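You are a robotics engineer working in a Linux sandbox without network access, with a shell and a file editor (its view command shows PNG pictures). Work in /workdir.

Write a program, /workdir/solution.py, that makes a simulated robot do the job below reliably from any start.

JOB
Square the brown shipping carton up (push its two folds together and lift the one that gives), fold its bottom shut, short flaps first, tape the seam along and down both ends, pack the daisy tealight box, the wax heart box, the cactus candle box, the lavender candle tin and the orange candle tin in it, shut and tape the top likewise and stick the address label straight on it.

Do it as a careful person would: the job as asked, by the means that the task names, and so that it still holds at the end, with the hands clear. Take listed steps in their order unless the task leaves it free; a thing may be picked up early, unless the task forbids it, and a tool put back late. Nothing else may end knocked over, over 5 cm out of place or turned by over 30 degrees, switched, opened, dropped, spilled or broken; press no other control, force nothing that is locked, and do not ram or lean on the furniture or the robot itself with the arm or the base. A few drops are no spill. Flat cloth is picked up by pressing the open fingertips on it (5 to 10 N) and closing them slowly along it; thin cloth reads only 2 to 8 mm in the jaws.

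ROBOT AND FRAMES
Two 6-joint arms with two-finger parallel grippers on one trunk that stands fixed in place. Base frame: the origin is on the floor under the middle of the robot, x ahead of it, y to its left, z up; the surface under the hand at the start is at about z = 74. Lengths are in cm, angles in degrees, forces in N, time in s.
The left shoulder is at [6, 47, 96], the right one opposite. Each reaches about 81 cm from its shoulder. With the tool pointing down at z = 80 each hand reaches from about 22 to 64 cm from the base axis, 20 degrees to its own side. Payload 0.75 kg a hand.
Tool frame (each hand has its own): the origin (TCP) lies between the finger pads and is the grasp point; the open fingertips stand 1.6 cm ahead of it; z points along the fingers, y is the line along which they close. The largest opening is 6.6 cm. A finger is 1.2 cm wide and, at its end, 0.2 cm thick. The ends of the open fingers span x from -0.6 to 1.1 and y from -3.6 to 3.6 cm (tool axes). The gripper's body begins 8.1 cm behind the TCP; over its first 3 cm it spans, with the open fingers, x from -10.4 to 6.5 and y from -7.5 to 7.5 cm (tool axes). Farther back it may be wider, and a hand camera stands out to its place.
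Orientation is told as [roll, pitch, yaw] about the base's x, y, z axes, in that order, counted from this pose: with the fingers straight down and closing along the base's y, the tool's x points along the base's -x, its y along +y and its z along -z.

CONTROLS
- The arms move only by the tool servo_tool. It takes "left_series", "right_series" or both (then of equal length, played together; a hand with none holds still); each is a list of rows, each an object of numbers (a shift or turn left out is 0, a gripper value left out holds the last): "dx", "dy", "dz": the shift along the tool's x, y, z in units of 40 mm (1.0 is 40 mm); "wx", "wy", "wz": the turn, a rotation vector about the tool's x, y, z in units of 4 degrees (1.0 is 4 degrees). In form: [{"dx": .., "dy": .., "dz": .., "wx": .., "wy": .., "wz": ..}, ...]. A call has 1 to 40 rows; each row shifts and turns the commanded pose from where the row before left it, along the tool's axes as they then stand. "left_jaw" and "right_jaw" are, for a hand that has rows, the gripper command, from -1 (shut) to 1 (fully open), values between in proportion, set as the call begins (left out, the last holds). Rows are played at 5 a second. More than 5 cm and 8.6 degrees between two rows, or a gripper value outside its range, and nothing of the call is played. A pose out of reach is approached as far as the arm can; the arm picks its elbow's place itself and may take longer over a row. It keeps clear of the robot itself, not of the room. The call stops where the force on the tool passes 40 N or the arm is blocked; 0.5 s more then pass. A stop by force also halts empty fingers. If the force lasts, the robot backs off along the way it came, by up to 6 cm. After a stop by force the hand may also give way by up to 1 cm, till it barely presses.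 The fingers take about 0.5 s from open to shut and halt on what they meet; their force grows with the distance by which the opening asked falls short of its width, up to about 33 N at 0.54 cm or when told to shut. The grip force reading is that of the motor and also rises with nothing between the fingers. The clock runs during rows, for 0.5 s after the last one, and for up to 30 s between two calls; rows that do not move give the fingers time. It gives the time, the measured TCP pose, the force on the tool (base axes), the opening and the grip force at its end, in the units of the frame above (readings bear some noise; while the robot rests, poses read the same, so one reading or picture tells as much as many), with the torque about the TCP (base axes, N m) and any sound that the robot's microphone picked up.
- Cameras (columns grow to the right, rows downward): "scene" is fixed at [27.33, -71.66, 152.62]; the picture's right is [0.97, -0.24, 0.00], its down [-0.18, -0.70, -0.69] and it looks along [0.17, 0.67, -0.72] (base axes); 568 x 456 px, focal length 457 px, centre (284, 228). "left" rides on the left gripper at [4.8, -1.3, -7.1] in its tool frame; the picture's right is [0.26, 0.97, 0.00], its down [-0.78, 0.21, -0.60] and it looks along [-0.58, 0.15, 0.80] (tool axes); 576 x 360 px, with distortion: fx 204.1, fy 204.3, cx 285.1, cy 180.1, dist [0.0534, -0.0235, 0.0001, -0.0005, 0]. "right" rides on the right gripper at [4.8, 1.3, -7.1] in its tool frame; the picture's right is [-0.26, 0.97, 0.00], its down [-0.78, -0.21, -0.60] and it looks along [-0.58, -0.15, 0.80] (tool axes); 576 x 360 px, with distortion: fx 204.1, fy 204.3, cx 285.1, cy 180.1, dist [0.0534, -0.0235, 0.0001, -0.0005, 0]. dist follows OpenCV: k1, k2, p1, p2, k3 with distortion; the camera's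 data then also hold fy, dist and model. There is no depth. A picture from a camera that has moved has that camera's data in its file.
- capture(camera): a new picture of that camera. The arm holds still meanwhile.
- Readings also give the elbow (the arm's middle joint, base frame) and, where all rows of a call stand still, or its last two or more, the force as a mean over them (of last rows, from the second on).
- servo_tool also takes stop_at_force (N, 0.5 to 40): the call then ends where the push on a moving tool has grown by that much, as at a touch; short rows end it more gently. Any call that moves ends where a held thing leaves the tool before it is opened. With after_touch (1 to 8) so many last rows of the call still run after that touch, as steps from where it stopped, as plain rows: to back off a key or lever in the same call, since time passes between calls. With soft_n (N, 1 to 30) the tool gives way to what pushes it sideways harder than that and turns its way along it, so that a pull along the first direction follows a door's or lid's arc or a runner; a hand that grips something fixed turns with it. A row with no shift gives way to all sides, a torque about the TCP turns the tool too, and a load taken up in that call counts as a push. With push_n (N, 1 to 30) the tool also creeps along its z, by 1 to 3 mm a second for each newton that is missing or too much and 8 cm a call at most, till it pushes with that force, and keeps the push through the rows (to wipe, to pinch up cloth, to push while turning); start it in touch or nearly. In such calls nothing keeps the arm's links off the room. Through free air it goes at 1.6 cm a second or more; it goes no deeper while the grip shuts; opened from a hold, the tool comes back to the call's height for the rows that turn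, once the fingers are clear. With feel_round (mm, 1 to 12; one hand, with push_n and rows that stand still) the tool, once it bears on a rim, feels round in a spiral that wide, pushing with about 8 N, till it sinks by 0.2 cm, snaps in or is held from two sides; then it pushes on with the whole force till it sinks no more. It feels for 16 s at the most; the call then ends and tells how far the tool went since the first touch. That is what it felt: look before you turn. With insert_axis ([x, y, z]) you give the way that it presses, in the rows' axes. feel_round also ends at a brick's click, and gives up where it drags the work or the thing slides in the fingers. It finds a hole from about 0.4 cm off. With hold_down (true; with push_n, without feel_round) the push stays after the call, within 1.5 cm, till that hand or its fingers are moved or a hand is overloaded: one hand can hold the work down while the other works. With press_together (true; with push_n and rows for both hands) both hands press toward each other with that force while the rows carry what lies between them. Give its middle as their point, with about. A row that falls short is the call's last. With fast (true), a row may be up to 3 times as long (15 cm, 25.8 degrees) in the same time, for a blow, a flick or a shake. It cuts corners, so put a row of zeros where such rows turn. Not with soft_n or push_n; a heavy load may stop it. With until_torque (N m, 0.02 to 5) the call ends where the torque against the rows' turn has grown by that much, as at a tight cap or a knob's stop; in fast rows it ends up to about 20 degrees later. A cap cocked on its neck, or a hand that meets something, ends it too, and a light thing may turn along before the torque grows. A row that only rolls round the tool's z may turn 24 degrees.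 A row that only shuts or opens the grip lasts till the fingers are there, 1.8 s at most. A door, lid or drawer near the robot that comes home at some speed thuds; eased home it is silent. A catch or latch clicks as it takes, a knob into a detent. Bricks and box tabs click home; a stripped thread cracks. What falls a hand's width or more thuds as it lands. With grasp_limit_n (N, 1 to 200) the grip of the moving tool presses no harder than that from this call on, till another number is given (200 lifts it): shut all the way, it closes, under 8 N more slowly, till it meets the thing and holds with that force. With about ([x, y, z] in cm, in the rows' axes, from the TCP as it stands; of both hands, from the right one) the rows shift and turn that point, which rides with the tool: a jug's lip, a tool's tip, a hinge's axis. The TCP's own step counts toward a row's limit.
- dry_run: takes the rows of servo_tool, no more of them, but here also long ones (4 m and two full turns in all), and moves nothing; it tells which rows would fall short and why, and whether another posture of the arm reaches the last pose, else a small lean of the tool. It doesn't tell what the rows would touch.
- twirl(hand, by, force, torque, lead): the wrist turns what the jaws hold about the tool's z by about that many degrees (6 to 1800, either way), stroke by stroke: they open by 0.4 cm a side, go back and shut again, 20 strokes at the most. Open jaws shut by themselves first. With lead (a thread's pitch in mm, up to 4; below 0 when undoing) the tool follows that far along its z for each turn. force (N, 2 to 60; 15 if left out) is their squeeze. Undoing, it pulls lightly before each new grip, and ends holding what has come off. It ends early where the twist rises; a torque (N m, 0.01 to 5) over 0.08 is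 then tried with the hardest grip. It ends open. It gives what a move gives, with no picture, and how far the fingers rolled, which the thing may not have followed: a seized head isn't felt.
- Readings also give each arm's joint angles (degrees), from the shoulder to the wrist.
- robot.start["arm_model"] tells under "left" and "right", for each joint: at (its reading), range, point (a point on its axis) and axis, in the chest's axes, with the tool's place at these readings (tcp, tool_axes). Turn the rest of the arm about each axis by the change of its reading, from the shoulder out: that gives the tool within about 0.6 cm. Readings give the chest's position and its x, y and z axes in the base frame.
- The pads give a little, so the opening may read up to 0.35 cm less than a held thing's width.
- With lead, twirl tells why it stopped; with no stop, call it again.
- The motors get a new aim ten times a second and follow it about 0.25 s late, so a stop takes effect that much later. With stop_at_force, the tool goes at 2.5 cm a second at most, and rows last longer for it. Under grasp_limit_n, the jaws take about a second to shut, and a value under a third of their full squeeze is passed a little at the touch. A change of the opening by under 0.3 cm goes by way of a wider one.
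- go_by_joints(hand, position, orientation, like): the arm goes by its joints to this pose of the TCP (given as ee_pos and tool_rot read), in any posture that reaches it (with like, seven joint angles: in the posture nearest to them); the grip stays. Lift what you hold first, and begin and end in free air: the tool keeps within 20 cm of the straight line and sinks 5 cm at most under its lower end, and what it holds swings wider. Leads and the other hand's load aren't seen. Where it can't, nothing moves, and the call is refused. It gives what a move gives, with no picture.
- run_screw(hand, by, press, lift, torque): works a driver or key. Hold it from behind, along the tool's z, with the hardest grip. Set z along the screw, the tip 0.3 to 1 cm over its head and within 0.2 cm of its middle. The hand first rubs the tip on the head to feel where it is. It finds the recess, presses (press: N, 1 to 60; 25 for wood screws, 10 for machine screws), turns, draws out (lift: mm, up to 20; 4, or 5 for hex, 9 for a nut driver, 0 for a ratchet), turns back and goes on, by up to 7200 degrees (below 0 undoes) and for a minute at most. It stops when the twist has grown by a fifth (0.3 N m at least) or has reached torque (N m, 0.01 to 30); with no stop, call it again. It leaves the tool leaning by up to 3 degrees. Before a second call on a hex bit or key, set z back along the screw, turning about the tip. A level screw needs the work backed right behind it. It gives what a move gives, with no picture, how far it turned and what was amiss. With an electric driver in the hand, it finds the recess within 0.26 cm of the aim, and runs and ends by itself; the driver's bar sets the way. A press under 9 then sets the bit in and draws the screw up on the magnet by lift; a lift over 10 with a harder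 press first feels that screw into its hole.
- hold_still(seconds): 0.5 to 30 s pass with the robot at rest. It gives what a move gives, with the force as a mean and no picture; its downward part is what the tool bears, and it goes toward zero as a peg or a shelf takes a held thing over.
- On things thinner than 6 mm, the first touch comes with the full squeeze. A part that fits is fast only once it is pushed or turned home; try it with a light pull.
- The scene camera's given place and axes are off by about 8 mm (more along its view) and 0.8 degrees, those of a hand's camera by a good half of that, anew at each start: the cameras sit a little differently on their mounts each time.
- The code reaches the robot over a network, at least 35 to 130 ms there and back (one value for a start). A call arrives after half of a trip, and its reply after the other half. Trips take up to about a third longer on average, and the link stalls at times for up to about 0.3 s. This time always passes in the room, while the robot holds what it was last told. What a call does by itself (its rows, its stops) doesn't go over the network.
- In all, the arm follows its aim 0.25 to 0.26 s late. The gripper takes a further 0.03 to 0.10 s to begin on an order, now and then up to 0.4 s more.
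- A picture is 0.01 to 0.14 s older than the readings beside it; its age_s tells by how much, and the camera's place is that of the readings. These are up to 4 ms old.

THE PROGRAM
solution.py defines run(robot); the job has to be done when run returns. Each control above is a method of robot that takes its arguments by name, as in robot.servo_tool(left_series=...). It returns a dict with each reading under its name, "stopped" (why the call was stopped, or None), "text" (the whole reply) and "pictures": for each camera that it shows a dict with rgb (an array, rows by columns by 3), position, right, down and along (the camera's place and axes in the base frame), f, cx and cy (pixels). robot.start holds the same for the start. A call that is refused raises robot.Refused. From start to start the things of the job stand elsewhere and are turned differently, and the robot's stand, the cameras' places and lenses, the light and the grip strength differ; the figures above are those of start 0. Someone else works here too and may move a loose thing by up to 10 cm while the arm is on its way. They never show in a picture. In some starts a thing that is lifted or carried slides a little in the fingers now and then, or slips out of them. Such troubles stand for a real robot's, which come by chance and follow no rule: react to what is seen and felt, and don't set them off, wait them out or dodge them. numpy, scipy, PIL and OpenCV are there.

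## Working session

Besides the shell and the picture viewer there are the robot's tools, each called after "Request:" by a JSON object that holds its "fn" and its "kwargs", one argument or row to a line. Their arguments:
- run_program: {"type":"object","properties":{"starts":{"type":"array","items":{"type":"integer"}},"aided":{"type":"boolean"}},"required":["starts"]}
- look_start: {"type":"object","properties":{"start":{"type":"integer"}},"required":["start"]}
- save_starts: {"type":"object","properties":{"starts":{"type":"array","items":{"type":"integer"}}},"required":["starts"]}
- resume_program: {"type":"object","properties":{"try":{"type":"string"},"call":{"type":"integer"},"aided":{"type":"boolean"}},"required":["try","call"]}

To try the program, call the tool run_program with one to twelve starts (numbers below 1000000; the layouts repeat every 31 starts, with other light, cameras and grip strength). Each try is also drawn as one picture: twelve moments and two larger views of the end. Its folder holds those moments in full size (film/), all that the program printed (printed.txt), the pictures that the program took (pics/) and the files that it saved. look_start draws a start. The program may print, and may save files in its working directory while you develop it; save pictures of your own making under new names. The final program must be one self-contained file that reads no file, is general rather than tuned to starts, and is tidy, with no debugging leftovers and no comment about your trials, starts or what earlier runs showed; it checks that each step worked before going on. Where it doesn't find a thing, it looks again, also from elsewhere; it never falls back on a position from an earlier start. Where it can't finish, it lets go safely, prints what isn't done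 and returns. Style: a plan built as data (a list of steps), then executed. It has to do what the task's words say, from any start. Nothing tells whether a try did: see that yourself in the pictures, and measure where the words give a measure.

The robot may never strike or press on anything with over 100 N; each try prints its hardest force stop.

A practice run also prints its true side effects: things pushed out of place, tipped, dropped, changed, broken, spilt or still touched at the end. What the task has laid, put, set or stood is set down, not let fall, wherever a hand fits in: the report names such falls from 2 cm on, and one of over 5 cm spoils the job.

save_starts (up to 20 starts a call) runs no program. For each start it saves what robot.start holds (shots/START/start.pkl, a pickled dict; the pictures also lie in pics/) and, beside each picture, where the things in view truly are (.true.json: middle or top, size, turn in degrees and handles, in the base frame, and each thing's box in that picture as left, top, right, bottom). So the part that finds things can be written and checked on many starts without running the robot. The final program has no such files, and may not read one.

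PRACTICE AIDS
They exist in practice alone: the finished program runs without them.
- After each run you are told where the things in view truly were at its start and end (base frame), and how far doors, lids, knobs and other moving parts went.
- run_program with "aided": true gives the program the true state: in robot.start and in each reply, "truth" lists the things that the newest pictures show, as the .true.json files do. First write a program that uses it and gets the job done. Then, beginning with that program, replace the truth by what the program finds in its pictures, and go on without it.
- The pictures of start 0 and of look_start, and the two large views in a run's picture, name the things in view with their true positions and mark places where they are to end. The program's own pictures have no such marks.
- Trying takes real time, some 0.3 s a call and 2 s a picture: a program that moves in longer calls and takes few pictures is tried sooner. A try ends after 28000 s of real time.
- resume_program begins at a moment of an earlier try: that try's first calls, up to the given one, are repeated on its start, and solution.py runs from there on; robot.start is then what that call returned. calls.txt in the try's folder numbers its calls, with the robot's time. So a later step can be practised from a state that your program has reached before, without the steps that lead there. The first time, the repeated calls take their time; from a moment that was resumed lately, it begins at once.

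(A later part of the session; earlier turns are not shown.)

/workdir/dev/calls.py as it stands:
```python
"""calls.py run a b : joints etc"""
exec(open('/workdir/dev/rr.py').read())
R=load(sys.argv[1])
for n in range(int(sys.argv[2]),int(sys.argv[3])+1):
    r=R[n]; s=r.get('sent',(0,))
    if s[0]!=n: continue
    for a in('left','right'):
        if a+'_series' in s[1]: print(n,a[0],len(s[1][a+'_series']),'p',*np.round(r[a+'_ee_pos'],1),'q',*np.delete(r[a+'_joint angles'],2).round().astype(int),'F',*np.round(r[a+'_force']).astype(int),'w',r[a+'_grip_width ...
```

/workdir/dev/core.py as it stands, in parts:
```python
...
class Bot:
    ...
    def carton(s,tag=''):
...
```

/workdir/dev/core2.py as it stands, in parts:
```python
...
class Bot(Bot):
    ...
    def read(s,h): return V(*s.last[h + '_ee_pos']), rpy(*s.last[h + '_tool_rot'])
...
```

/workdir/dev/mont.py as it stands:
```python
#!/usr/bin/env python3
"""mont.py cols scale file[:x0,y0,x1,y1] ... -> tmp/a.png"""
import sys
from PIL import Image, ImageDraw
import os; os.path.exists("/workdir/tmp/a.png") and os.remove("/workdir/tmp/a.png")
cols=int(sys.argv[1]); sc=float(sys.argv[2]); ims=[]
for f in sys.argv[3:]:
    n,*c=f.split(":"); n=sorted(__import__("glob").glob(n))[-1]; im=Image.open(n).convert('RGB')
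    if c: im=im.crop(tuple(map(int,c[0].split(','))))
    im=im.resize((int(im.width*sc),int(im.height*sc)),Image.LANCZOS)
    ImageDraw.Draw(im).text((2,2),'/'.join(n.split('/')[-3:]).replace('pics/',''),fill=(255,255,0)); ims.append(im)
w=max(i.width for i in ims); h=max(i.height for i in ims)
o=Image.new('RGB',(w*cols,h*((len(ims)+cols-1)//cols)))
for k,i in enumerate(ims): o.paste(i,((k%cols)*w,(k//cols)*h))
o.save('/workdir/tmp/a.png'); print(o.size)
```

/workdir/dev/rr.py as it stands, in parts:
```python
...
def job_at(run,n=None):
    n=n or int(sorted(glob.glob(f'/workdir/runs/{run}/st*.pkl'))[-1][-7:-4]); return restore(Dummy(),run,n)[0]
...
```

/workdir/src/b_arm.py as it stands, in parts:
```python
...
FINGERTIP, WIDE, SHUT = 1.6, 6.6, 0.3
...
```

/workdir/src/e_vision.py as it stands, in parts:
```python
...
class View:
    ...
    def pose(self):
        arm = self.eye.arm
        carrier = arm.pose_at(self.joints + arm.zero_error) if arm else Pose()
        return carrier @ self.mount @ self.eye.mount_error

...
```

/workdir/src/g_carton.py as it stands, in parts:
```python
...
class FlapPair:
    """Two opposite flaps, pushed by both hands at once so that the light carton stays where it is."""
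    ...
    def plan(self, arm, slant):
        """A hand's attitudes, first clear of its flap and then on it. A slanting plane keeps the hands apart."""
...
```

```bash
cd /workdir; cat dev/rr.py; cat dev/mock3.py; for a in "079_start38 251 258" "079_start45 219 227" "079_start44 222 231" "078_start34 236 245" "079_start41 192 204" "079_start46 186 198" "079_start44 188 200" "078_start34 204 216"; do echo "## $a"; python3 dev/calls.py $a; done
```

```text
"""offline helpers: load(run) -> dict n->reading ; job_at(run,n)"""
import sys,os,glob,pickle; sys.dont_write_bytecode=True
os.makedirs('/workdir/tmp/off',exist_ok=True); os.chdir('/workdir/tmp/off')
for f in sorted(glob.glob('/workdir/src/*.py'))+['/workdir/dev/harness.py']: exec(compile(open(f).read(),f,'exec'))
log=print
def load(run):
    out={}; f=open(f'/workdir/runs/{run}/rec.pkl','rb'); last={}
    try:
        while 1:
            n,r=pickle.load(f); last={**last,**r}; out[n]=dict(last,T={t['name'].replace('brown shipping ','').replace('carton ',''):t for t in r.get('truth') or []})
    except EOFError: return out
class Dummy: Refused=KeyError
def job_at(run,n=None):
    n=n or int(sorted(glob.glob(f'/workdir/runs/{run}/st*.pkl'))[-1][-7:-4]); return restore(Dummy(),run,n)[0]
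def view(job,run,n,R=None):
    f=glob.glob(f'/workdir/runs/{run}/c{n:03d}_?.png')[0]; eye={'s':job.scene,'l':job.eyes[job.left],'r':job.eyes[job.right]}[f[-5]]
    return View(eye,dict(json.load(open(f[:-3]+'json')),rgb=cv2.imread(f)[...,::-1]),(R or load(run))[n])
def draw(v,parts,size=300,reach=.6):
    hsv=cv2.merge([v.hue,v.saturation,v.value]); im=np.clip(cv2.cvtColor(hsv,cv2.COLOR_HSV2BGR)*215,0,255)
    m=np.dstack([v.hidden*120.,v.share_of(parts[0][1])*255,v.share_of(parts[0][1])*255]); P=np.concatenate([v.project(marks_on(b)) for b,_ in parts])
    P=np.clip(P,0,im.shape[1::-1]); c=(P.min(0)+P.max(0))/2; k=size/((P.max(0)-P.min(0)).max()*1.2+20); A=np.c_[np.eye(2)*k,size/2-c*k]
    im,m=[cv2.warpAffine(np.uint8(i),A,(size,size)) for i in(im,m)]
    for b,p in parts:
        o=Outline(v,b,p,reach)
        for q in v.project(marks_on(b)): cv2.circle(im,tuple(np.int32(np.clip(q*k+A[:,2],-9,9999)).tolist()),0,(255,0,0),-1)
        for q in o.edges: cv2.circle(m,tuple(np.int32(q*k+A[:,2]).tolist()),1,(0,0,255),-1)
    return np.hstack([im,m])
def sheet(ims,cols=3):
    ims=ims+[ims[0]*0]*(-len(ims)%cols); cv2.imwrite('/workdir/tmp/a.png',np.vstack([np.hstack(ims[i:i+cols]) for i in range(0,len(ims),cols)]))
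"""plan-only run on the true layouts: python3 dev/mock3.py first-step last-step layouts..."""
import sys,os,json,glob,pickle
exec(open('/workdir/dev/rr.py').read())
L=[]
def log(*a): L.append(' '.join(str(x) for x in a).strip())
def dbg(*a): pass
class M:
    Refused=KeyError; n=0
    def servo_tool(s,**k):
        b=s.job.body; r=dict(b.reading,text='heard: rip',stopped=None); r['clock']=round(r['clock']+k.get('seconds',0)+.7+max([len(v) for v in k.values() if isinstance(v,list)]+[0])/5,1); s.n+=1
        for a in b.arms:
            r[a.name+'_joint angles']=np.insert(a.q-a.zero_error,2,0)
            if a.name+'_jaw' in k:
                w=a.opening
                if w==0:
                    for t in s.job.standing():
                        if t is not s.job.feeder and np.linalg.norm(t.pose.p-a.pose.p)<(6 if t is s.job.gun else 2): w=2.1 if t is s.job.gun else 2*t.bulk[0].half[1] if 'box' in t.name else 5
                r[a.name+'_grip_width']=w
        return r
    hold_still=servo_tool
def find_thing(v,t,s): return t.pose or job.carton.pose@Pose((0,4,TOP))
def find_carton(v,c): return c
def gun_in_hand(j,v): return GUN_HANG
def refine(v,m,s,r=0): return np.zeros(len(s)),np.zeros(len(s)),1
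Job.look=lambda *a,**k:[]
def setup(s):
    m=M(); m.start=pickle.load(open(f'/workdir/shots/{s}/start.pkl','rb')); job=m.job=Job(m)
    D={t['name']:t for c in('scene','left','right') for t in (lambda T:T if isinstance(T,list) else T['things'])(json.load(open(f'/workdir/shots/{s}/pics/000_{c}.true.json')))}
    t=D.get('brown shipping carton'); flat=Carton(Pose(R=turn(X,-90)),88)
    if t: P=level(*t['centre'],t['yaw']+180)@Pose((-8.6,0,0))
    else: t=D['brown shipping carton back wall']; P=level(*t['centre'],wrap(atan2(t['axis'][1],t['axis'][0]),180)+90)@Pose((8.4,0,0))
    job.carton=flat.at(P@flat.pose).resting()
    x,y,w=map(float,'44,-53,6 45,-59,24 38,-57,-12 49,-56,6 41,-52,24 40,-58,2 39,-55,6 37,-53,24 38,-56,18 45,-64,6 41,-49,12 40,-58,18 40,-50,-12 44,-55,8 43,-62,18 37,-55,18 44,-55,12 32,-62,12 32,-62,-6 43,-48,0 39,-59,6 36,-63,18 41,-46,22 33.5,-54.6,-12 44,-56,0 46,-56,12 39,-53,0 35,-53,6 37,-59,6 45,-59,0 41,-56,12'.split()[s].split(',')); job.gun.pose=level(x,y,76.9,w)
    t=D['address label']; job.feeder.pose=level(*t['centre'],t['yaw']+90)
    for g in job.goods:
        t=D.get(g.name); 
        if t: g.pose=level(*t['centre'],t['yaw'])
        else:
            S=lattice(range(40,62,2),range(20,30,2),(76,)); g.pose=level(*S[gap_to(job.obstacles(TABLE_TOP),S[:,None],0).argmax()][:2],74+g.height,0)
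    job.rest(job.right,job.left)
    return job
if __name__=='__main__':
    a,b=int(sys.argv[1]),int(sys.argv[2])
    for s in map(int,sys.argv[3:]):
        job=setup(s); print(f'## {s} edge {job.edge} carton {job.carton.pose.p[:2].round()} {job.carton.pose.yaw:.0f}',flush=True)
        for i,st in enumerate(PLAN[:b+1]):
            if i<2 or st.action.__name__.startswith('check'): continue
            L.clear(); bad=None
            try: st.action(job,*st.arguments)
            except Trouble as e: bad=f'!!{e} {[f.name for f in traceback.extract_tb(e.__traceback__)[1:]]}'
            L[:]=[l for l in L if not l.startswith('packed')]
            if i>=a and L or bad: print(i,' '.join('; '.join(L).split()).replace('. ',' ').replace('.]',']'),bad or '')
            if bad: break
        else: print('done t',job.body.reading['clock'],'calls',job.body.robot.n)
## 079_start38 251 258
252 l 24 p 43.4 -9.1 90.9 q 60 46 56 -19 41 116 F 3 -6 4 w 0.36
253 r 39 p 34.1 -19.6 91.2 q 27 21 100 38 78 131 F 12 4 -2 w 0.39
257 l 40 p 47.7 -7.0 91.7 q 51 48 50 7 44 91 F -7 9 -1 w 0.25
257 r 40 p 29.6 -23.7 90.5 q 27 10 115 31 72 132 F -4 -1 4 w 0.23
## 079_start45 219 227
220 l 24 p 41.3 -10.8 92.2 q 65 45 60 -42 38 137 F -2 4 3 w 0.26
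221 r 40 p 33.5 -20.5 91.1 q 24 25 98 40 86 128 F 1 1 3 w 0.22
222 r 1 p 33.4 -20.5 91.0 q 24 25 98 40 86 129 F 2 1 4 w 0.22
226 l 40 p 48.1 -5.2 86.7 q 54 48 59 -14 36 109 F 0 -1 6 w 0.27
226 r 40 p 27.4 -25.4 85.8 q 25 19 117 33 74 125 F 5 3 9 w 0.21
## 079_start44 222 231
223 l 27 p 41.5 -10.9 91.9 q 63 45 58 -26 38 149 F 0 0 2 w 0.33
224 r 40 p 33.5 -20.1 90.5 q 22 29 98 47 90 123 F 2 0 3 w 0.31
225 r 1 p 33.6 -20.2 90.2 q 22 29 98 47 90 124 F 2 0 3 w 0.31
229 l 40 p 48.5 -5.7 86.6 q 48 52 52 18 42 110 F 1 -3 8 w 0.33
229 r 40 p 27.1 -25.2 85.4 q 24 16 122 38 68 104 F 2 3 9 w 0.31
230 l 2 p 48.5 -5.7 86.6 q 48 52 52 18 42 110 F -1 -3 6 w 0.33
230 r 2 p 27.1 -25.3 85.4 q 24 16 122 38 68 104 F 3 2 7 w 0.31
## 078_start34 236 245
239 l 25 p 41.9 -9.9 91.8 q 62 49 47 -17 52 130 F 0 -1 3 w 0.22
240 r 27 p 33.0 -17.7 92.1 q 60 23 91 -27 85 -131 F 0 2 4 w 0.33
244 l 40 p 48.2 -4.8 86.5 q 50 48 59 7 37 107 F 0 -3 7 w 0.18
244 r 40 p 26.3 -23.7 86.7 q 58 4 126 -18 52 -131 F 3 5 4 w 0.31
## 079_start41 192 204
193 r 10 p 51.3 -28.4 85.7 q 6 60 49 46 108 55 F 6 0 3 w 6.61
194 l 24 p 30.0 -5.0 85.2 q 53 44 106 136 59 -24 F 2 -2 4 w 0.24
198 l 7 p 30.9 -6.5 85.4 q 53 45 101 133 57 -22 F -14 16 6 w 0.17
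198 r 7 p 50.4 -27.1 86.5 q 8 56 55 46 105 54 F 13 -6 -5 w 6.6
200 l 14 p 34.1 -7.0 89.1 q 50 42 96 127 53 -13 F -13 20 4 w 0.18
200 r 14 p 45.6 -32.1 90.4 q -6 36 102 72 91 -20 F 15 -12 -5 w 6.6
201 l 17 p 36.2 -7.8 87.1 q 50 45 90 120 47 -8 F -4 11 -6 w 0.23
201 r 17 p 44.2 -34.1 87.6 q -4 45 86 54 104 -92 F 15 -12 -6 w 6.59
202 l 11 p 36.5 -8.3 82.3 q 51 50 88 124 43 -14 F -4 14 8 w 0.24
202 r 11 p 43.8 -34.6 81.2 q -6 43 100 57 82 -144 F 8 -14 0 w 6.6
204 l 7 p 35.3 -6.4 81.1 q 50 49 94 125 44 -16 F 6 -10 -7 w 0.24
204 r 7 p 44.1 -35.8 81.7 q -7 40 100 53 79 -142 F -3 0 -4 w 6.55
## 079_start46 186 198
187 r 38 p 50.2 -29.1 86.9 q 6 65 41 48 120 -104 F -12 -1 2 w 6.56
188 l 21 p 31.6 -4.2 85.7 q 53 42 108 143 59 -32 F 3 -1 3 w 0.22
192 l 8 p 33.1 -5.8 86.1 q 53 44 103 141 57 -29 F -13 16 6 w 0.14
192 r 8 p 48.8 -27.8 86.9 q 8 61 48 47 116 -106 F 13 -8 -5 w 6.6
194 l 17 p 36.3 -6.2 90.3 q 50 41 98 134 53 -20 F -10 18 5 w 0.18
194 r 17 p 44.7 -32.6 90.1 q -8 42 104 80 100 -66 F 14 -11 -9 w 6.62
195 l 15 p 38.6 -6.9 87.6 q 48 45 92 126 46 -14 F -8 16 3 w 0.16
195 r 15 p 42.8 -34.7 87.9 q -9 30 111 64 81 12 F -5 -11 -1 w 6.62
196 l 36 p 38.8 -6.8 82.2 q 49 50 90 131 43 -20 F -4 12 6 w 0.28
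196 r 36 p 43.6 -34.5 82.5 q -4 44 92 48 88 -120 F -1 -11 7 w 6.62
198 l 7 p 37.7 -5.2 82.1 q 49 48 96 131 45 -23 F 6 -9 -7 w 0.25
198 r 7 p 43.9 -36.0 81.8 q -6 45 90 47 90 -120 F -10 2 4 w 6.57
## 079_start44 188 200
189 r 13 p 50.6 -28.1 85.4 q 5 63 49 53 112 55 F 3 0 3 w 6.56
190 l 22 p 28.6 -4.4 85.3 q 54 42 108 135 60 -148 F 1 -3 4 w 0.38
194 l 7 p 30.1 -6.1 85.5 q 53 44 103 133 57 -145 F -8 12 4 w 0.24
194 r 7 p 49.5 -26.7 85.9 q 7 59 55 53 109 53 F 8 -7 -5 w 6.6
196 l 14 p 32.6 -7.3 89.1 q 52 41 98 126 52 -137 F -10 15 4 w 0.34
196 r 14 p 45.2 -31.3 89.3 q -3 49 85 68 108 -17 F 6 -7 4 w 6.61
197 l 15 p 34.7 -8.2 86.8 q 51 44 92 120 45 -132 F -8 17 3 w 0.35
197 r 15 p 43.4 -33.9 87.3 q -4 45 86 52 104 -93 F 14 -8 -6 w 6.61
198 l 11 p 34.8 -8.4 80.8 q 52 50 90 124 42 -138 F -6 16 5 w 0.35
198 r 11 p 43.0 -34.0 81.3 q -6 45 99 58 86 -147 F -6 -6 5 w 6.6
200 l 7 p 34.0 -6.5 81.2 q 52 48 95 126 44 -141 F 6 -9 -8 w 0.37
200 r 7 p 43.4 -35.8 80.9 q -8 46 97 56 87 -147 F -8 2 5 w 6.6
## 078_start34 204 216
205 r 11 p 50.4 -28.8 86.0 q 6 56 56 45 106 50 F 5 -1 3 w 6.55
206 l 25 p 30.9 -4.2 86.1 q 52 42 108 138 61 -25 F 1 -2 4 w 0.34
210 l 8 p 31.9 -5.9 86.4 q 52 44 102 136 58 -23 F -13 16 8 w 0.24
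210 r 8 p 48.6 -27.5 85.4 q 7 56 60 49 106 49 F -1 -10 2 w 6.59
212 l 14 p 35.3 -6.6 90.2 q 50 41 97 130 53 -14 F -11 18 5 w 0.28
212 r 14 p 44.5 -32.0 89.3 q -4 46 91 67 105 -21 F 7 -10 2 w 6.59
213 l 15 p 36.8 -7.7 87.8 q 49 44 91 123 47 -8 F -9 17 4 w 0.28
213 r 15 p 43.5 -34.3 87.3 q -4 45 86 52 104 -96 F 18 -12 -8 w 6.6
214 l 11 p 36.7 -8.1 82.4 q 51 50 89 127 44 -15 F -8 19 10 w 0.28
214 r 11 p 42.9 -34.7 81.0 q -7 45 99 58 86 -151 F -6 -13 4 w 6.55
216 l 7 p 36.3 -6.0 81.7 q 50 48 94 128 45 -17 F 6 -8 -8 w 0.34
216 r 7 p 43.0 -35.9 80.9 q -9 46 98 56 87 -150 F -9 3 5 w 6.55
```

```bash
cd /workdir; python3 dev/mont.py 3 1 runs/079_start45/c22[345]_?.png runs/079_start38/c25[456]_?.png runs/079_start44/c22[678]_?.png; sed -n '/^def check_tape/,$p' src/h_tape.py; sed -n '/^class Arm/,$p' src/b_arm.py
```

```text
(1728, 1368)
def check_tape(job):
    """See that the tape lies along the seam and down both ends."""
    job.carton, views = replace(job.carton, upper=CLOSED), []
    lines = [(lattice((side * END,), (0,), (3.8, 3, 2.2, 1.4)), side * X) for side in SIDES]
    lines += [(lattice(side * np.linspace(1, 11, 6), (0,), (TOP,)), Z) for side in SIDES]
    for swerve in (0, 50, 50):
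        for arm in job.body.arms:
            job.face(arm, job.carton.pose(-arm.sign * END, 0, 3), 14, swerve, 2 * job.carton.pose.R @ vec(-arm.sign, 0, 1))
        views += job.look(*job.body.arms)
        job.carton = find_carton(views, job.carton) or job.carton
        if all([taped(views, job.carton.pose, *line).mean() > 0.7 for line in lines]):
            job.carton = replace(job.carton, taped=True)
            return
    raise Trouble("the tape does not lie all along the seam and down both ends")


class Arm:
    """One arm. Joint angles and poses are true ones: readings plus the errors that calibration has found."""

    def __init__(self, name):
        self.name = name
        self.sign = 1 if name == "right" else -1
        self.zero_error = np.zeros(6)
        self.base_error = np.zeros(3)
        self.q = np.zeros(6)          # where the joints are meant to be
        self.give = np.zeros(6)       # how far beyond that they are commanded, in order to press
        self.rubbing = np.zeros(6)    # which way each joint's friction is loaded, from -1 to 1
        self.command = Pose()         # the pose that the robot was last told, in its own reckoning
        self.opening = WIDE
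        self.load = np.zeros((0, 4))  # balls (x, y, z, radius) that cover the held thing, in the tool frame

    @property
    def shoulder(self):
        return vec(6, -47 * self.sign, 96) + self.base_error

    def links(self, q):
        """Elbow, wrist and tool axes for joint angles, or for a stack of them."""
        waist = turn(Z, self.sign * q[..., 0])
        elbow = self.shoulder + UPPER_ARM * (waist @ turn(Y, q[..., 1] + ELBOW_KINK))[..., 2]
        forearm = waist @ turn(Y, q[..., 1] + q[..., 2])
        tool = forearm @ turn(Z, self.sign * q[..., 3]) @ turn(Y, q[..., 4]) @ turn(Z, self.sign * q[..., 5])
        return elbow, elbow + FOREARM * forearm[..., 2], tool

    def pose_at(self, q):
        _, wrist, tool = self.links(q)
        return Pose(wrist + HAND * tool[:, 2], tool)

    @property
    def pose(self):
        return self.pose_at(self.q)

    def solve(self, p, R):
        """Joint angles, with the wrist bent downward, and the shoulder-to-wrist distance for stacks of tool poses."""
        wrist = p - HAND * R[..., 2] - self.shoulder
        stretch = np.linalg.norm(wrist, axis=-1)
        heading = atan2(wrist[..., 1], wrist[..., 0])
        bend = np.degrees(np.arccos(np.clip(
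            (stretch ** 2 - UPPER_ARM ** 2 - FOREARM ** 2) / (2 * UPPER_ARM * FOREARM), -1, 1)))
        lean = (atan2(np.hypot(wrist[..., 0], wrist[..., 1]), wrist[..., 2])
                - atan2(FOREARM * sin(bend), UPPER_ARM + FOREARM * cos(bend)))
        rest = np.swapaxes(turn(Z, heading) @ turn(Y, lean + bend), -1, -2) @ R
        return np.stack([self.sign * heading, lean - ELBOW_KINK, bend + ELBOW_KINK,
                         self.sign * atan2(rest[..., 1, 2], rest[..., 0, 2]),
                         np.degrees(np.arccos(np.clip(rest[..., 2, 2], -1, 1))),
                         self.sign * atan2(rest[..., 2, 1], -rest[..., 2, 0])], -1), stretch

    def joints_for(self, pose, like=None):
        """Joint angles for a pose; with like, in that one of the wrist's two postures which is nearer to these."""
        q, stretch = self.solve(pose.p, pose.R)
        if like is not None:
            flipped = vec(*q[:3], wrap(q[3] + 180), -q[4], wrap(q[5] + 180))
            q = min(q, flipped, key=lambda option: np.abs(option - like).sum())
        if stretch > REACH or (q < JOINT_LOW).any() or (q > JOINT_HIGH).any():
            raise Trouble(f"the {self.name} arm does not reach {pose.p.round(1)} (joints {q.round()})")
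        return q

    @staticmethod
    def comfort(q, stretch):
        """How far postures are from the arm's limits and from a straight wrist, on the scale of a clearance."""
        wrist_limit = np.where(np.abs(q[..., 5]) > 125, 100, 120)
        return np.min([(REACH - 0.3 - stretch) * 0.7, (68 - q[..., 1]) / 3, (155 - q[..., 2]) / 6,
                       (150 - np.abs(q[..., 3])) / 8, (q[..., 4] - 10) / 8, (wrist_limit - q[..., 4]) / 5,
                       (165 - np.abs(q[..., 5])) / 8], 0)

    def give_for(self, q, force, moment):
        """How far beyond q the joints must be commanded for the tool to exert a force and a moment."""
        _, wrist, tool = self.links(q + np.r_[np.zeros((1, 6)), np.eye(6) * 0.01])
        places = (wrist + HAND * tool[..., 2]) / 100
        work = (places[1:] - places[0]) @ force + np.radians(to_rotvec(tool[1:] @ tool[0].T)) @ moment
        return work / np.radians(0.01) / STIFFNESS

    def softness(self, q):
        """By how much the joints sag under the arm's weight, and by how much they stick."""
        elbow, wrist, tool = self.links(q)
        outward = turn(Z, self.sign * q[0])[:, 0]
        weight = (0.079 * (elbow - self.shoulder) + 0.113 * (wrist - self.shoulder) + 0.74 * tool[:, 2]) @ outward
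        return vec(0, 0.17 * weight, -0.1, 0, 0.15, 0), vec(0.15, 0.68 + 0.11 * abs(weight), 0.6, 0.3, 0.35, 0.3)

    def command_for(self, q):
        """The pose to tell the robot so that the joints come to rest at q."""
        sag, friction = self.softness(q)
        return self.pose_at(q - self.zero_error - sag + friction * self.rubbing).shifted(-self.base_error)

    def hand_balls(self, opening):
        """Balls (x, y, z, radius) that cover the hand, in the tool frame."""
        finger = [(0.25, 0.2, 0.9, 0.7), (0.2, 0.5, -1.3, 1.0), (0.1, 0.9, -3.5, 1.5), (-1.2, 1.3, -6, 1.5),
                  (1.2, 1.3, -6, 1.5)]
        fingers = [(x, side * (opening / 2 + y), z, radius) for x, y, z, radius in finger for side in SIDES]
        rail = [(x, y, -9.3, 1.7) for x in (-2, 2) for y in (-6, -3, 0, 3, 6)]
        bracket = [(x, y, z, 1.8) for x, z in ((-8, -12.2), (-10.2, -11.3)) for y in (-1.2, 1.2)]
        rest = [(-5, 0, -12.3, 2.4), (4.9, 1.3 * self.sign, -8.4, 1.8), (0, 0, -13, 3.2), (0, 0, -17, 3.4),
                (0, 0, -20, 3.6)]
        return np.array(fingers + rail + bracket + rest)

    def hull(self, q, balls):
        """Centres and radii of balls that cover the hand and the arm, for a stack of joint angles."""
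        elbow, wrist, tool = self.links(q)
        hand = wrist[:, None] + (balls[:, :3] + HAND * Z) @ np.swapaxes(tool, 1, 2)
        shares = np.linspace(0, 1, 7)[1:, None]
        forearm = wrist[:, None] + (elbow - wrist)[:, None] * shares
        return np.concatenate([hand, forearm], 1), np.r_[balls[:, 3], 3, 3, 3, 3.5, 4, 5]
```

View /workdir/tmp/a.png

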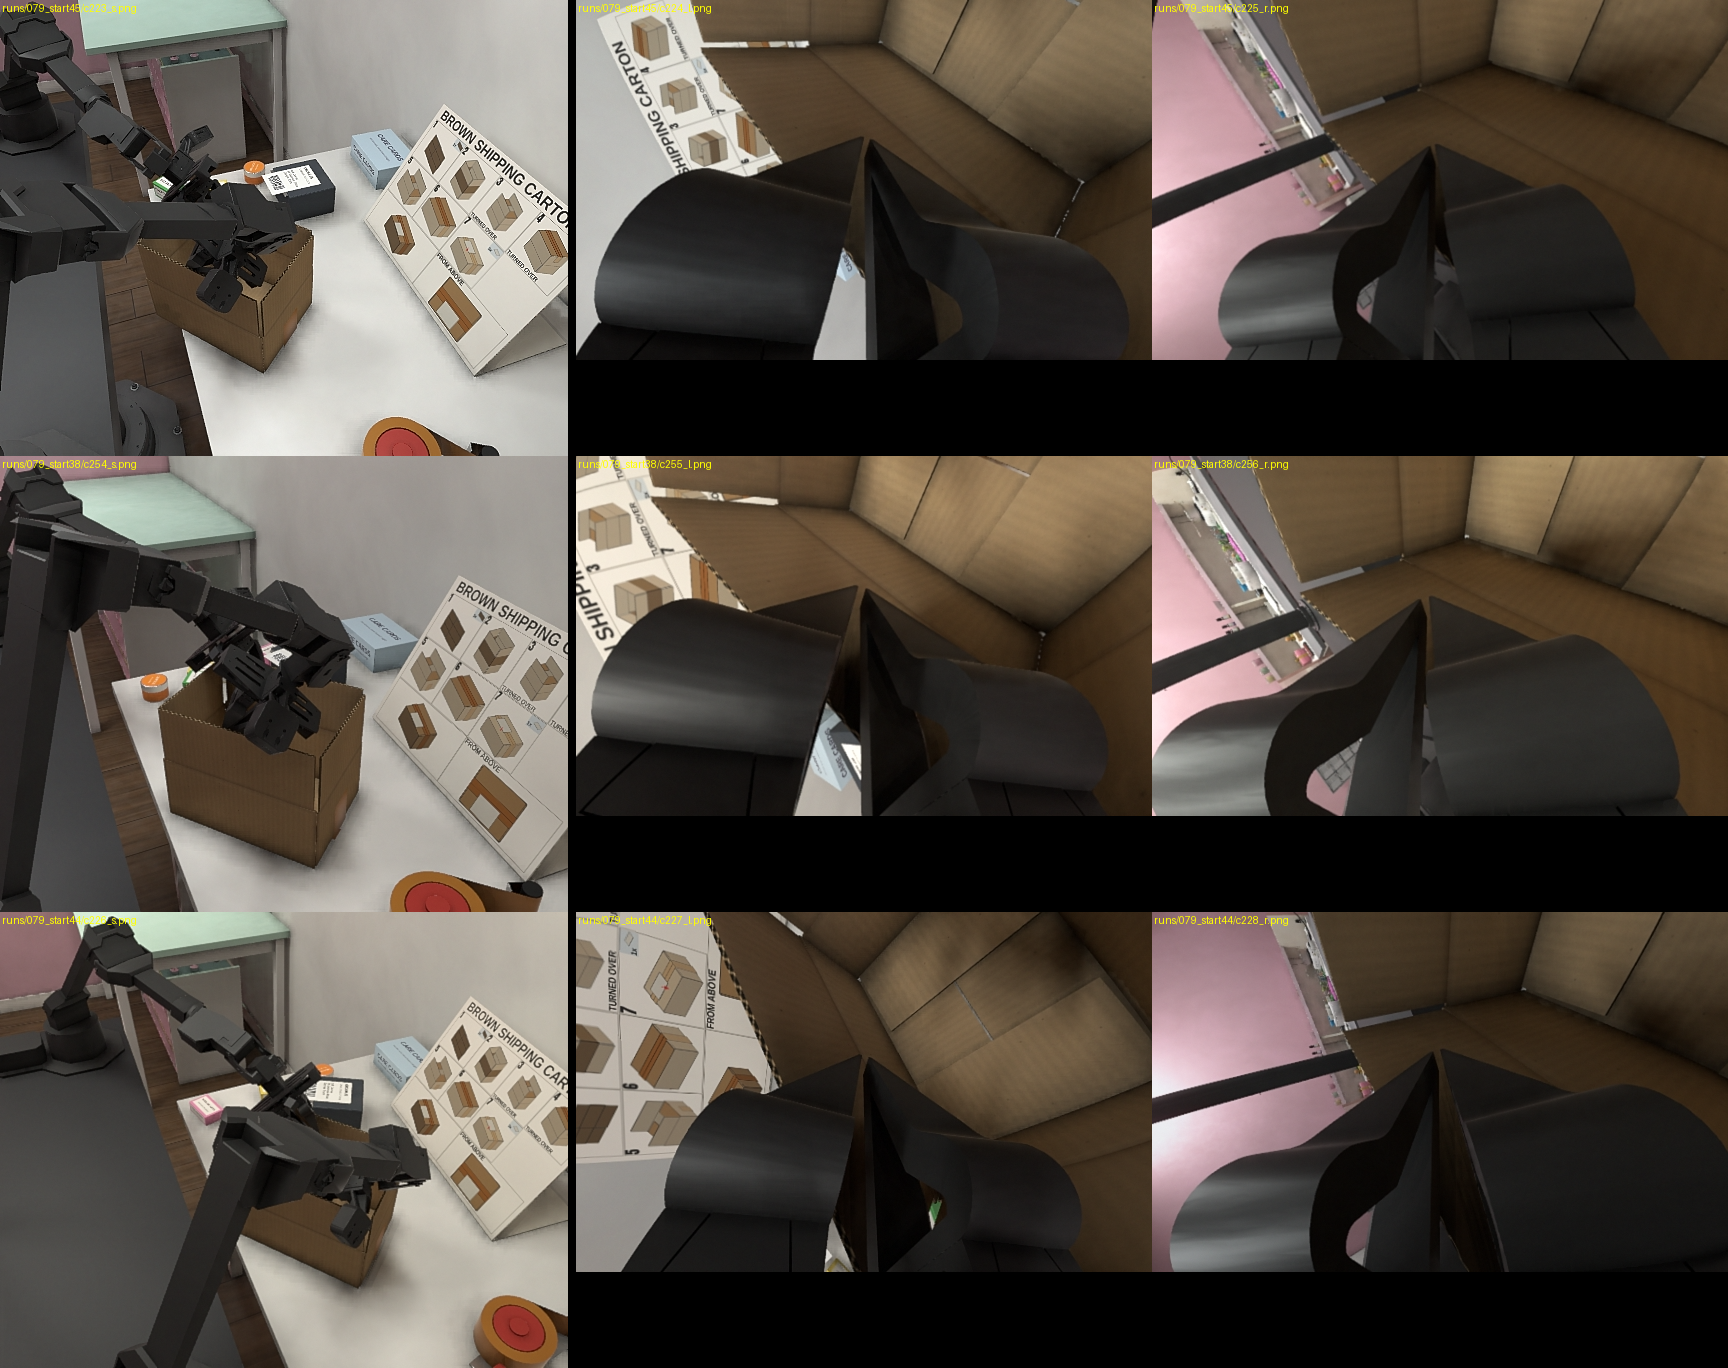

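```bash
cd /workdir; cat > tmp/sp.py <<'E'
exec(open('/workdir/dev/rr.py').read())
log=lambda *a:0
for run,n in (('079_start38',251),('079_start45',219),('079_start44',222)):
    job=job_at(run,n); print(run,job.edge,job.carton.pose.p,job.carton.pose.yaw)
    course = [(angle, 6.2) for angle in (0, -30, -60, -90)]
    for along in (3,):
      for op in (SHUT,WIDE):
        p=FlapPair.__new__(FlapPair); p.job,p.hands,p.along,p.standoff=job,{job.left: (3, op), job.right: (2, op)},along,1.4
        p.angles,p.radii=np.array(course,float).T; p.way=-1; p.keys=np.linspace(0,-90,6)
        for slant in (0,10,20,30):
            o=''
            for arm in job.body.arms:
                A,e=p.plan(arm,slant); o+=f' | {arm.name} {e:.1f} u-lean {[round(np.degrees(np.arcsin(a[:,2]@job.carton.pose.R[:,0]))) for a in A]} v {[round(np.degrees(np.arcsin(a[:,2]@job.carton.pose.R[:,1]))) for a in A[::3]]}'
            print(along,op,slant,o)
E
python3 tmp/sp.py
```

```text
079_start38 24.5 [ 40.34 -17.19  79.22] 127.82338178801977
3 0.3 0  | left -0.1 u-lean [-36, -35, -36, -36, -40, -40, -40] v [2, 2, 11] | right 0.0 u-lean [-12, -9, -9, -9, -9, -9, -9] v [-1, 7, 7]
3 0.3 10  | left -0.4 u-lean [-47, -41, -41, -42, -40, -40, -40] v [-6, 2, 11] | right -0.4 u-lean [41, 41, 36, 36, 36, 42, 42] v [7, 3, -2]
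3 0.3 20  | left 0.6 u-lean [-41, -35, -41, -42, -40, -40, -40] v [-7, 2, 11] | right 0.2 u-lean [59, 46, 41, 41, 41, 41, 41] v [8, 7, 7]
3 0.3 30  | left 0.9 u-lean [-41, -35, -41, -42, -40, -40, -40] v [-7, 2, 11] | right 0.8 u-lean [41, 33, 33, 33, 33, 33, 33] v [7, 12, 12]
3 6.6 0  | left -8.0 u-lean [0, 0, 0, 0, 0, 0, 0] v [-5, 0, -15] | right -0.9 u-lean [0, 0, 0, 0, 0, 0, 0] v [0, -25, -20]
3 6.6 10  | left -8.0 u-lean [0, 0, 0, 0, 0, 0, 0] v [-5, 0, -15] | right -0.9 u-lean [0, 0, 0, 0, 0, 0, 0] v [0, -25, -20]
3 6.6 20  | left -8.0 u-lean [0, 0, 0, 0, 0, 0, 0] v [-5, 0, -15] | right -1.3 u-lean [0, 0, 0, 0, 0, 0, 0] v [5, -25, -20]
3 6.6 30  | left -8.0 u-lean [0, 0, 0, 0, 0, 0, 0] v [-5, 0, -15] | right -1.1 u-lean [0, 0, 0, 0, 0, 0, 0] v [-5, -25, -20]
079_start45 29.5 [ 39.61 -17.16  79.22] 131.0341112266624
3 0.3 0  | left 0.1 u-lean [-36, -35, -35, -36, -36, -36, -36] v [3, 3, 3] | right -0.5 u-lean [-60, -48, -42, -36, -35, -35, -35] v [3, 3, -6]
3 0.3 10  | left 0.0 u-lean [-42, -35, -35, -36, -33, -33, -33] v [-5, 3, 12] | right -0.4 u-lean [47, 47, 39, 39, 42, 42, 42] v [9, 14, 5]
3 0.3 20  | left 0.8 u-lean [-42, -35, -35, -36, -33, -33, -33] v [-5, 3, 12] | right -0.1 u-lean [47, 47, 47, 42, 42, 42, 42] v [9, 5, 5]
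3 0.3 30  | left 0.5 u-lean [-51, -45, -39, -35, -35, -35, -35] v [-12, -6, -6] | right 0.9 u-lean [47, 34, 34, 34, 34, 34, 34] v [9, 10, 10]
3 6.6 0  | left -7.5 u-lean [0, 0, 0, 0, 0, 0, 0] v [0, 25, 10] | right -1.8 u-lean [0, 0, 0, 0, 0, 0, 0] v [40, -15, -15]
3 6.6 10  | left -7.5 u-lean [0, 0, 0, 0, 0, 0, 0] v [0, 25, 10] | right -1.5 u-lean [0, 0, 0, 0, 0, 0, 0] v [5, -30, -25]
3 6.6 20  | left -7.5 u-lean [0, 0, 0, 0, 0, 0, 0] v [0, 25, 10] | right -1.3 u-lean [0, 0, 0, 0, 0, 0, 0] v [5, -30, -25]
3 6.6 30  | left -7.5 u-lean [0, 0, 0, 0, 0, 0, 0] v [0, 25, 10] | right -2.4 u-lean [0, 0, 0, 0, 0, 0, 0] v [10, -20, -20]
079_start44 24.25 [ 39.99 -17.17  79.22] 129.06913674447517
3 0.3 0  | left 0.0 u-lean [-36, -35, -35, -36, -34, -34, -34] v [2, 2, 11] | right -0.1 u-lean [-12, -9, -9, -9, -9, -9, -9] v [-1, 8, 8]
3 0.3 10  | left -0.1 u-lean [-47, -35, -35, -36, -34, -34, -34] v [-6, 2, 11] | right -0.2 u-lean [41, 41, 34, 34, 34, 34, 34] v [6, 11, 11]
3 0.3 20  | left 0.7 u-lean [-41, -35, -35, -36, -34, -34, -34] v [-6, 2, 11] | right 0.4 u-lean [59, 46, 41, 41, 41, 41, 41] v [7, 6, 6]
3 0.3 30  | left 0.9 u-lean [-41, -35, -35, -36, -34, -34, -34] v [-6, 2, 11] | right 0.6 u-lean [29, 34, 34, 34, 34, 34, 34] v [6, 11, 11]
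3 6.6 0  | left -7.9 u-lean [0, 0, 0, 0, 0, 0, 0] v [-5, 15, 0] | right -1.1 u-lean [0, 0, 0, 0, 0, 0, 0] v [0, -25, -25]
3 6.6 10  | left -7.9 u-lean [0, 0, 0, 0, 0, 0, 0] v [-5, 15, 0] | right -1.5 u-lean [0, 0, 0, 0, 0, 0, 0] v [5, -25, -25]
3 6.6 20  | left -7.9 u-lean [0, 0, 0, 0, 0, 0, 0] v [-5, 15, 0] | right -1.3 u-lean [0, 0, 0, 0, 0, 0, 0] v [5, -25, -25]
3 6.6 30  | left -7.9 u-lean [0, 0, 0, 0, 0, 0, 0] v [-5, 15, 0] | right -2.1 u-lean [0, 0, 0, 0, 0, 0, 0] v [10, -25, -25]
```

```bash
cd /workdir; sed -i 's/for op in (SHUT,WIDE)/for op in (SHUT,)/; s/for slant in (0,10,20,30)/for slant in (20,40)/; s/A\[::3\]/A/' tmp/sp.py; python3 tmp/sp.py; sed -n '/^class Block/,$p' src/a_geometry.py; sed -n '/^def taped/,/^def check_tape/p' src/h_tape.py; sed -n '/^def press_label/,$p' src/i_goods.py; grep -n "find addres" runs/07[89]*/log.txt
```

```text
079_start38 24.5 [ 40.34 -17.19  79.22] 127.82338178801977
3 0.3 20  | left 0.6 u-lean [-41, -35, -41, -42, -40, -40, -40] v [-7, -8, -7, 2, 11, 11, 11] | right 0.2 u-lean [59, 46, 41, 41, 41, 41, 41] v [8, 11, 7, 7, 7, 7, 7]
3 0.3 40  | left 1.0 u-lean [-41, -35, -36, -36, -36, -36, -36] v [-7, -8, 2, 2, 2, 2, 2] | right 1.2 u-lean [41, 33, 33, 33, 33, 33, 33] v [7, 12, 12, 12, 12, 12, 12]
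079_start45 29.5 [ 39.61 -17.16  79.22] 131.0341112266624
3 0.3 20  | left 0.8 u-lean [-42, -35, -35, -36, -33, -33, -33] v [-5, -6, -6, 3, 12, 12, 12] | right -0.1 u-lean [47, 47, 47, 42, 42, 42, 42] v [9, 9, 9, 5, 5, 5, 5]
3 0.3 40  | left 0.6 u-lean [-45, -39, -35, -35, -35, -35, -35] v [-13, -14, -6, -6, -6, -6, -6] | right 1.1 u-lean [47, 39, 39, 39, 39, 39, 39] v [9, 14, 14, 14, 14, 14, 14]
079_start44 24.25 [ 39.99 -17.17  79.22] 129.06913674447517
3 0.3 20  | left 0.7 u-lean [-41, -35, -35, -36, -34, -34, -34] v [-6, -7, -7, 2, 11, 11, 11] | right 0.4 u-lean [59, 46, 41, 41, 41, 41, 41] v [7, 10, 6, 6, 6, 6, 6]
3 0.3 40  | left 1.0 u-lean [-41, -35, -35, -36, -36, -36, -36] v [-6, -7, -7, 2, 2, 2, 2] | right 1.3 u-lean [41, 34, 34, 34, 34, 34, 34] v [6, 11, 11, 11, 11, 11, 11]
class Block:
    """A box-shaped obstacle."""
    pose: Pose
    half: tuple

    def distance(self, points):
        beyond = np.abs(self.pose.local(points)) - self.half
        outside = np.maximum(beyond, 0)
        inside = np.minimum(np.maximum(np.maximum(beyond[..., 0], beyond[..., 1]), beyond[..., 2]), 0)
        return np.sqrt(np.einsum("...i,...i", outside, outside)) + inside

    def pierced(self, eye, points, until=np.inf):
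        """Whether the lines of sight from an eye through points meet the block, within a share of the way to them."""
        origin, rays = self.pose.local(eye), (points - eye) @ self.pose.R + 1e-9
        middle, half = -origin / rays, np.abs(self.half / rays)
        return np.maximum((middle - half).max(-1), 0) < np.minimum((middle + half).min(-1), until)


def placed(blocks, pose):
    return [Block(pose @ block.pose, block.half) for block in blocks]


def lattice(*ticks):
    return np.stack(np.meshgrid(*ticks, indexing="ij"), -1).reshape(-1, len(ticks)).astype(float)


def taped(views, carton, points, normal):
    """For points on the line of the seam, whether some view shows another colour there than on either side."""
    strips = carton(points[:, None] + np.outer((-1.2, 0, 1.2, -5, -4, 4, 5), Y))
    contrast = np.zeros(len(points))
    for view in views:
        if unit(carton.local(view.pose.p) - points.mean(0)) @ normal > 0.2:
            pixels = view.project(strips)
            colours = sample(view.saturation, pixels, 0) * np.exp(1j * np.radians(sample(view.hue, pixels, 0)))
            apart = np.abs(colours[:, :3].mean(1, keepdims=True) - colours[:, 3:]).min(1)
            contrast = np.maximum(contrast, apart * ~sample(view.hidden, pixels, 0, 1).any(1))
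    log('   taped', contrast) if contrast.min() < 0.06 else None
    return contrast > 0.04


def check_tape(job):
def press_label(job):
    """Press the label on all along, and see that it lies straight and wholly on the carton's top."""
    body, right = job.body, job.right
    body.travel(right, dab(job, 4.4, 2).pose, job.obstacles(), 4.5)
    for x in (4.4, 7.1, 9.8):
        body.move(right, dab(job, x, 1.5), dab(job, x), dab(job, x, force=8))
        body.move(right, dab(job, x, 2))
    body.anchor(right)
    views, pose = job.survey_carton(), job.carton.pose
    seen = find_thing(views, job.label, around(pose(0, 0, TOP), 6))
    log('   label', seen and (pose.local(seen.p), round(wrap(seen.yaw - pose.yaw, 180), 1)))
    dbg(job, ('good', job.label, job.right, 'truly', 0), False)
    if not (seen and abs(wrap(seen.yaw - pose.yaw, 180)) < 5 and job.carton.surrounds(seen(core_of(job.label.bulk))).all()):
        raise Trouble("the label does not lie straight on the top")


runs/078_start34/log.txt:298:   find addres [ 36.5 -19. ] 130 [0.04 0.04 0.55] 0.88 1.0
runs/078_start35/log.txt:264:   find addres [ 36.7 -18.7] 129 [0.04 0.04 0.5 ] 0.87 1.0
runs/078_start36/log.txt:297:   find addres [ 36.9 -18.5] 130 [0.04 0.04 0.55] 0.92 1.0
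runs/078_start39/log.txt:253:   find addres [ 36.8 -19. ] 130 [0.03 0.03 0.45] 0.96 1.0
runs/078_start43/log.txt:249:   find addres [ 36.7 -19.1] 130 [0.04 0.04 0.56] 0.8 1.0
runs/079_start36/log.txt:270:   find addres [ 36.2 -18.6] 130 [0.04 0.04 0.55] 0.89 1.0
runs/079_start37/log.txt:248:   find addres [ 36.4 -21.4] 40 [0.06 0.06 0.96] 0.4 1.0
runs/079_start37/log.txt:255:   find addres [ 36.4 -21.4] 40 [0.06 0.06 0.91] 0.4 1.0
runs/079_start37/log.txt:262:   find addres [ 36.4 -21.4] 40 [0.06 0.06 0.99] 0.39 1.0
runs/079_start44/log.txt:270:   find addres [ 36.6 -19. ] 129 [0.04 0.04 0.48] 0.89 1.0
runs/079_start47/log.txt:264:   find addres [ 36.3 -19.4] 130 [0.04 0.04 0.56] 0.84 1.0
```

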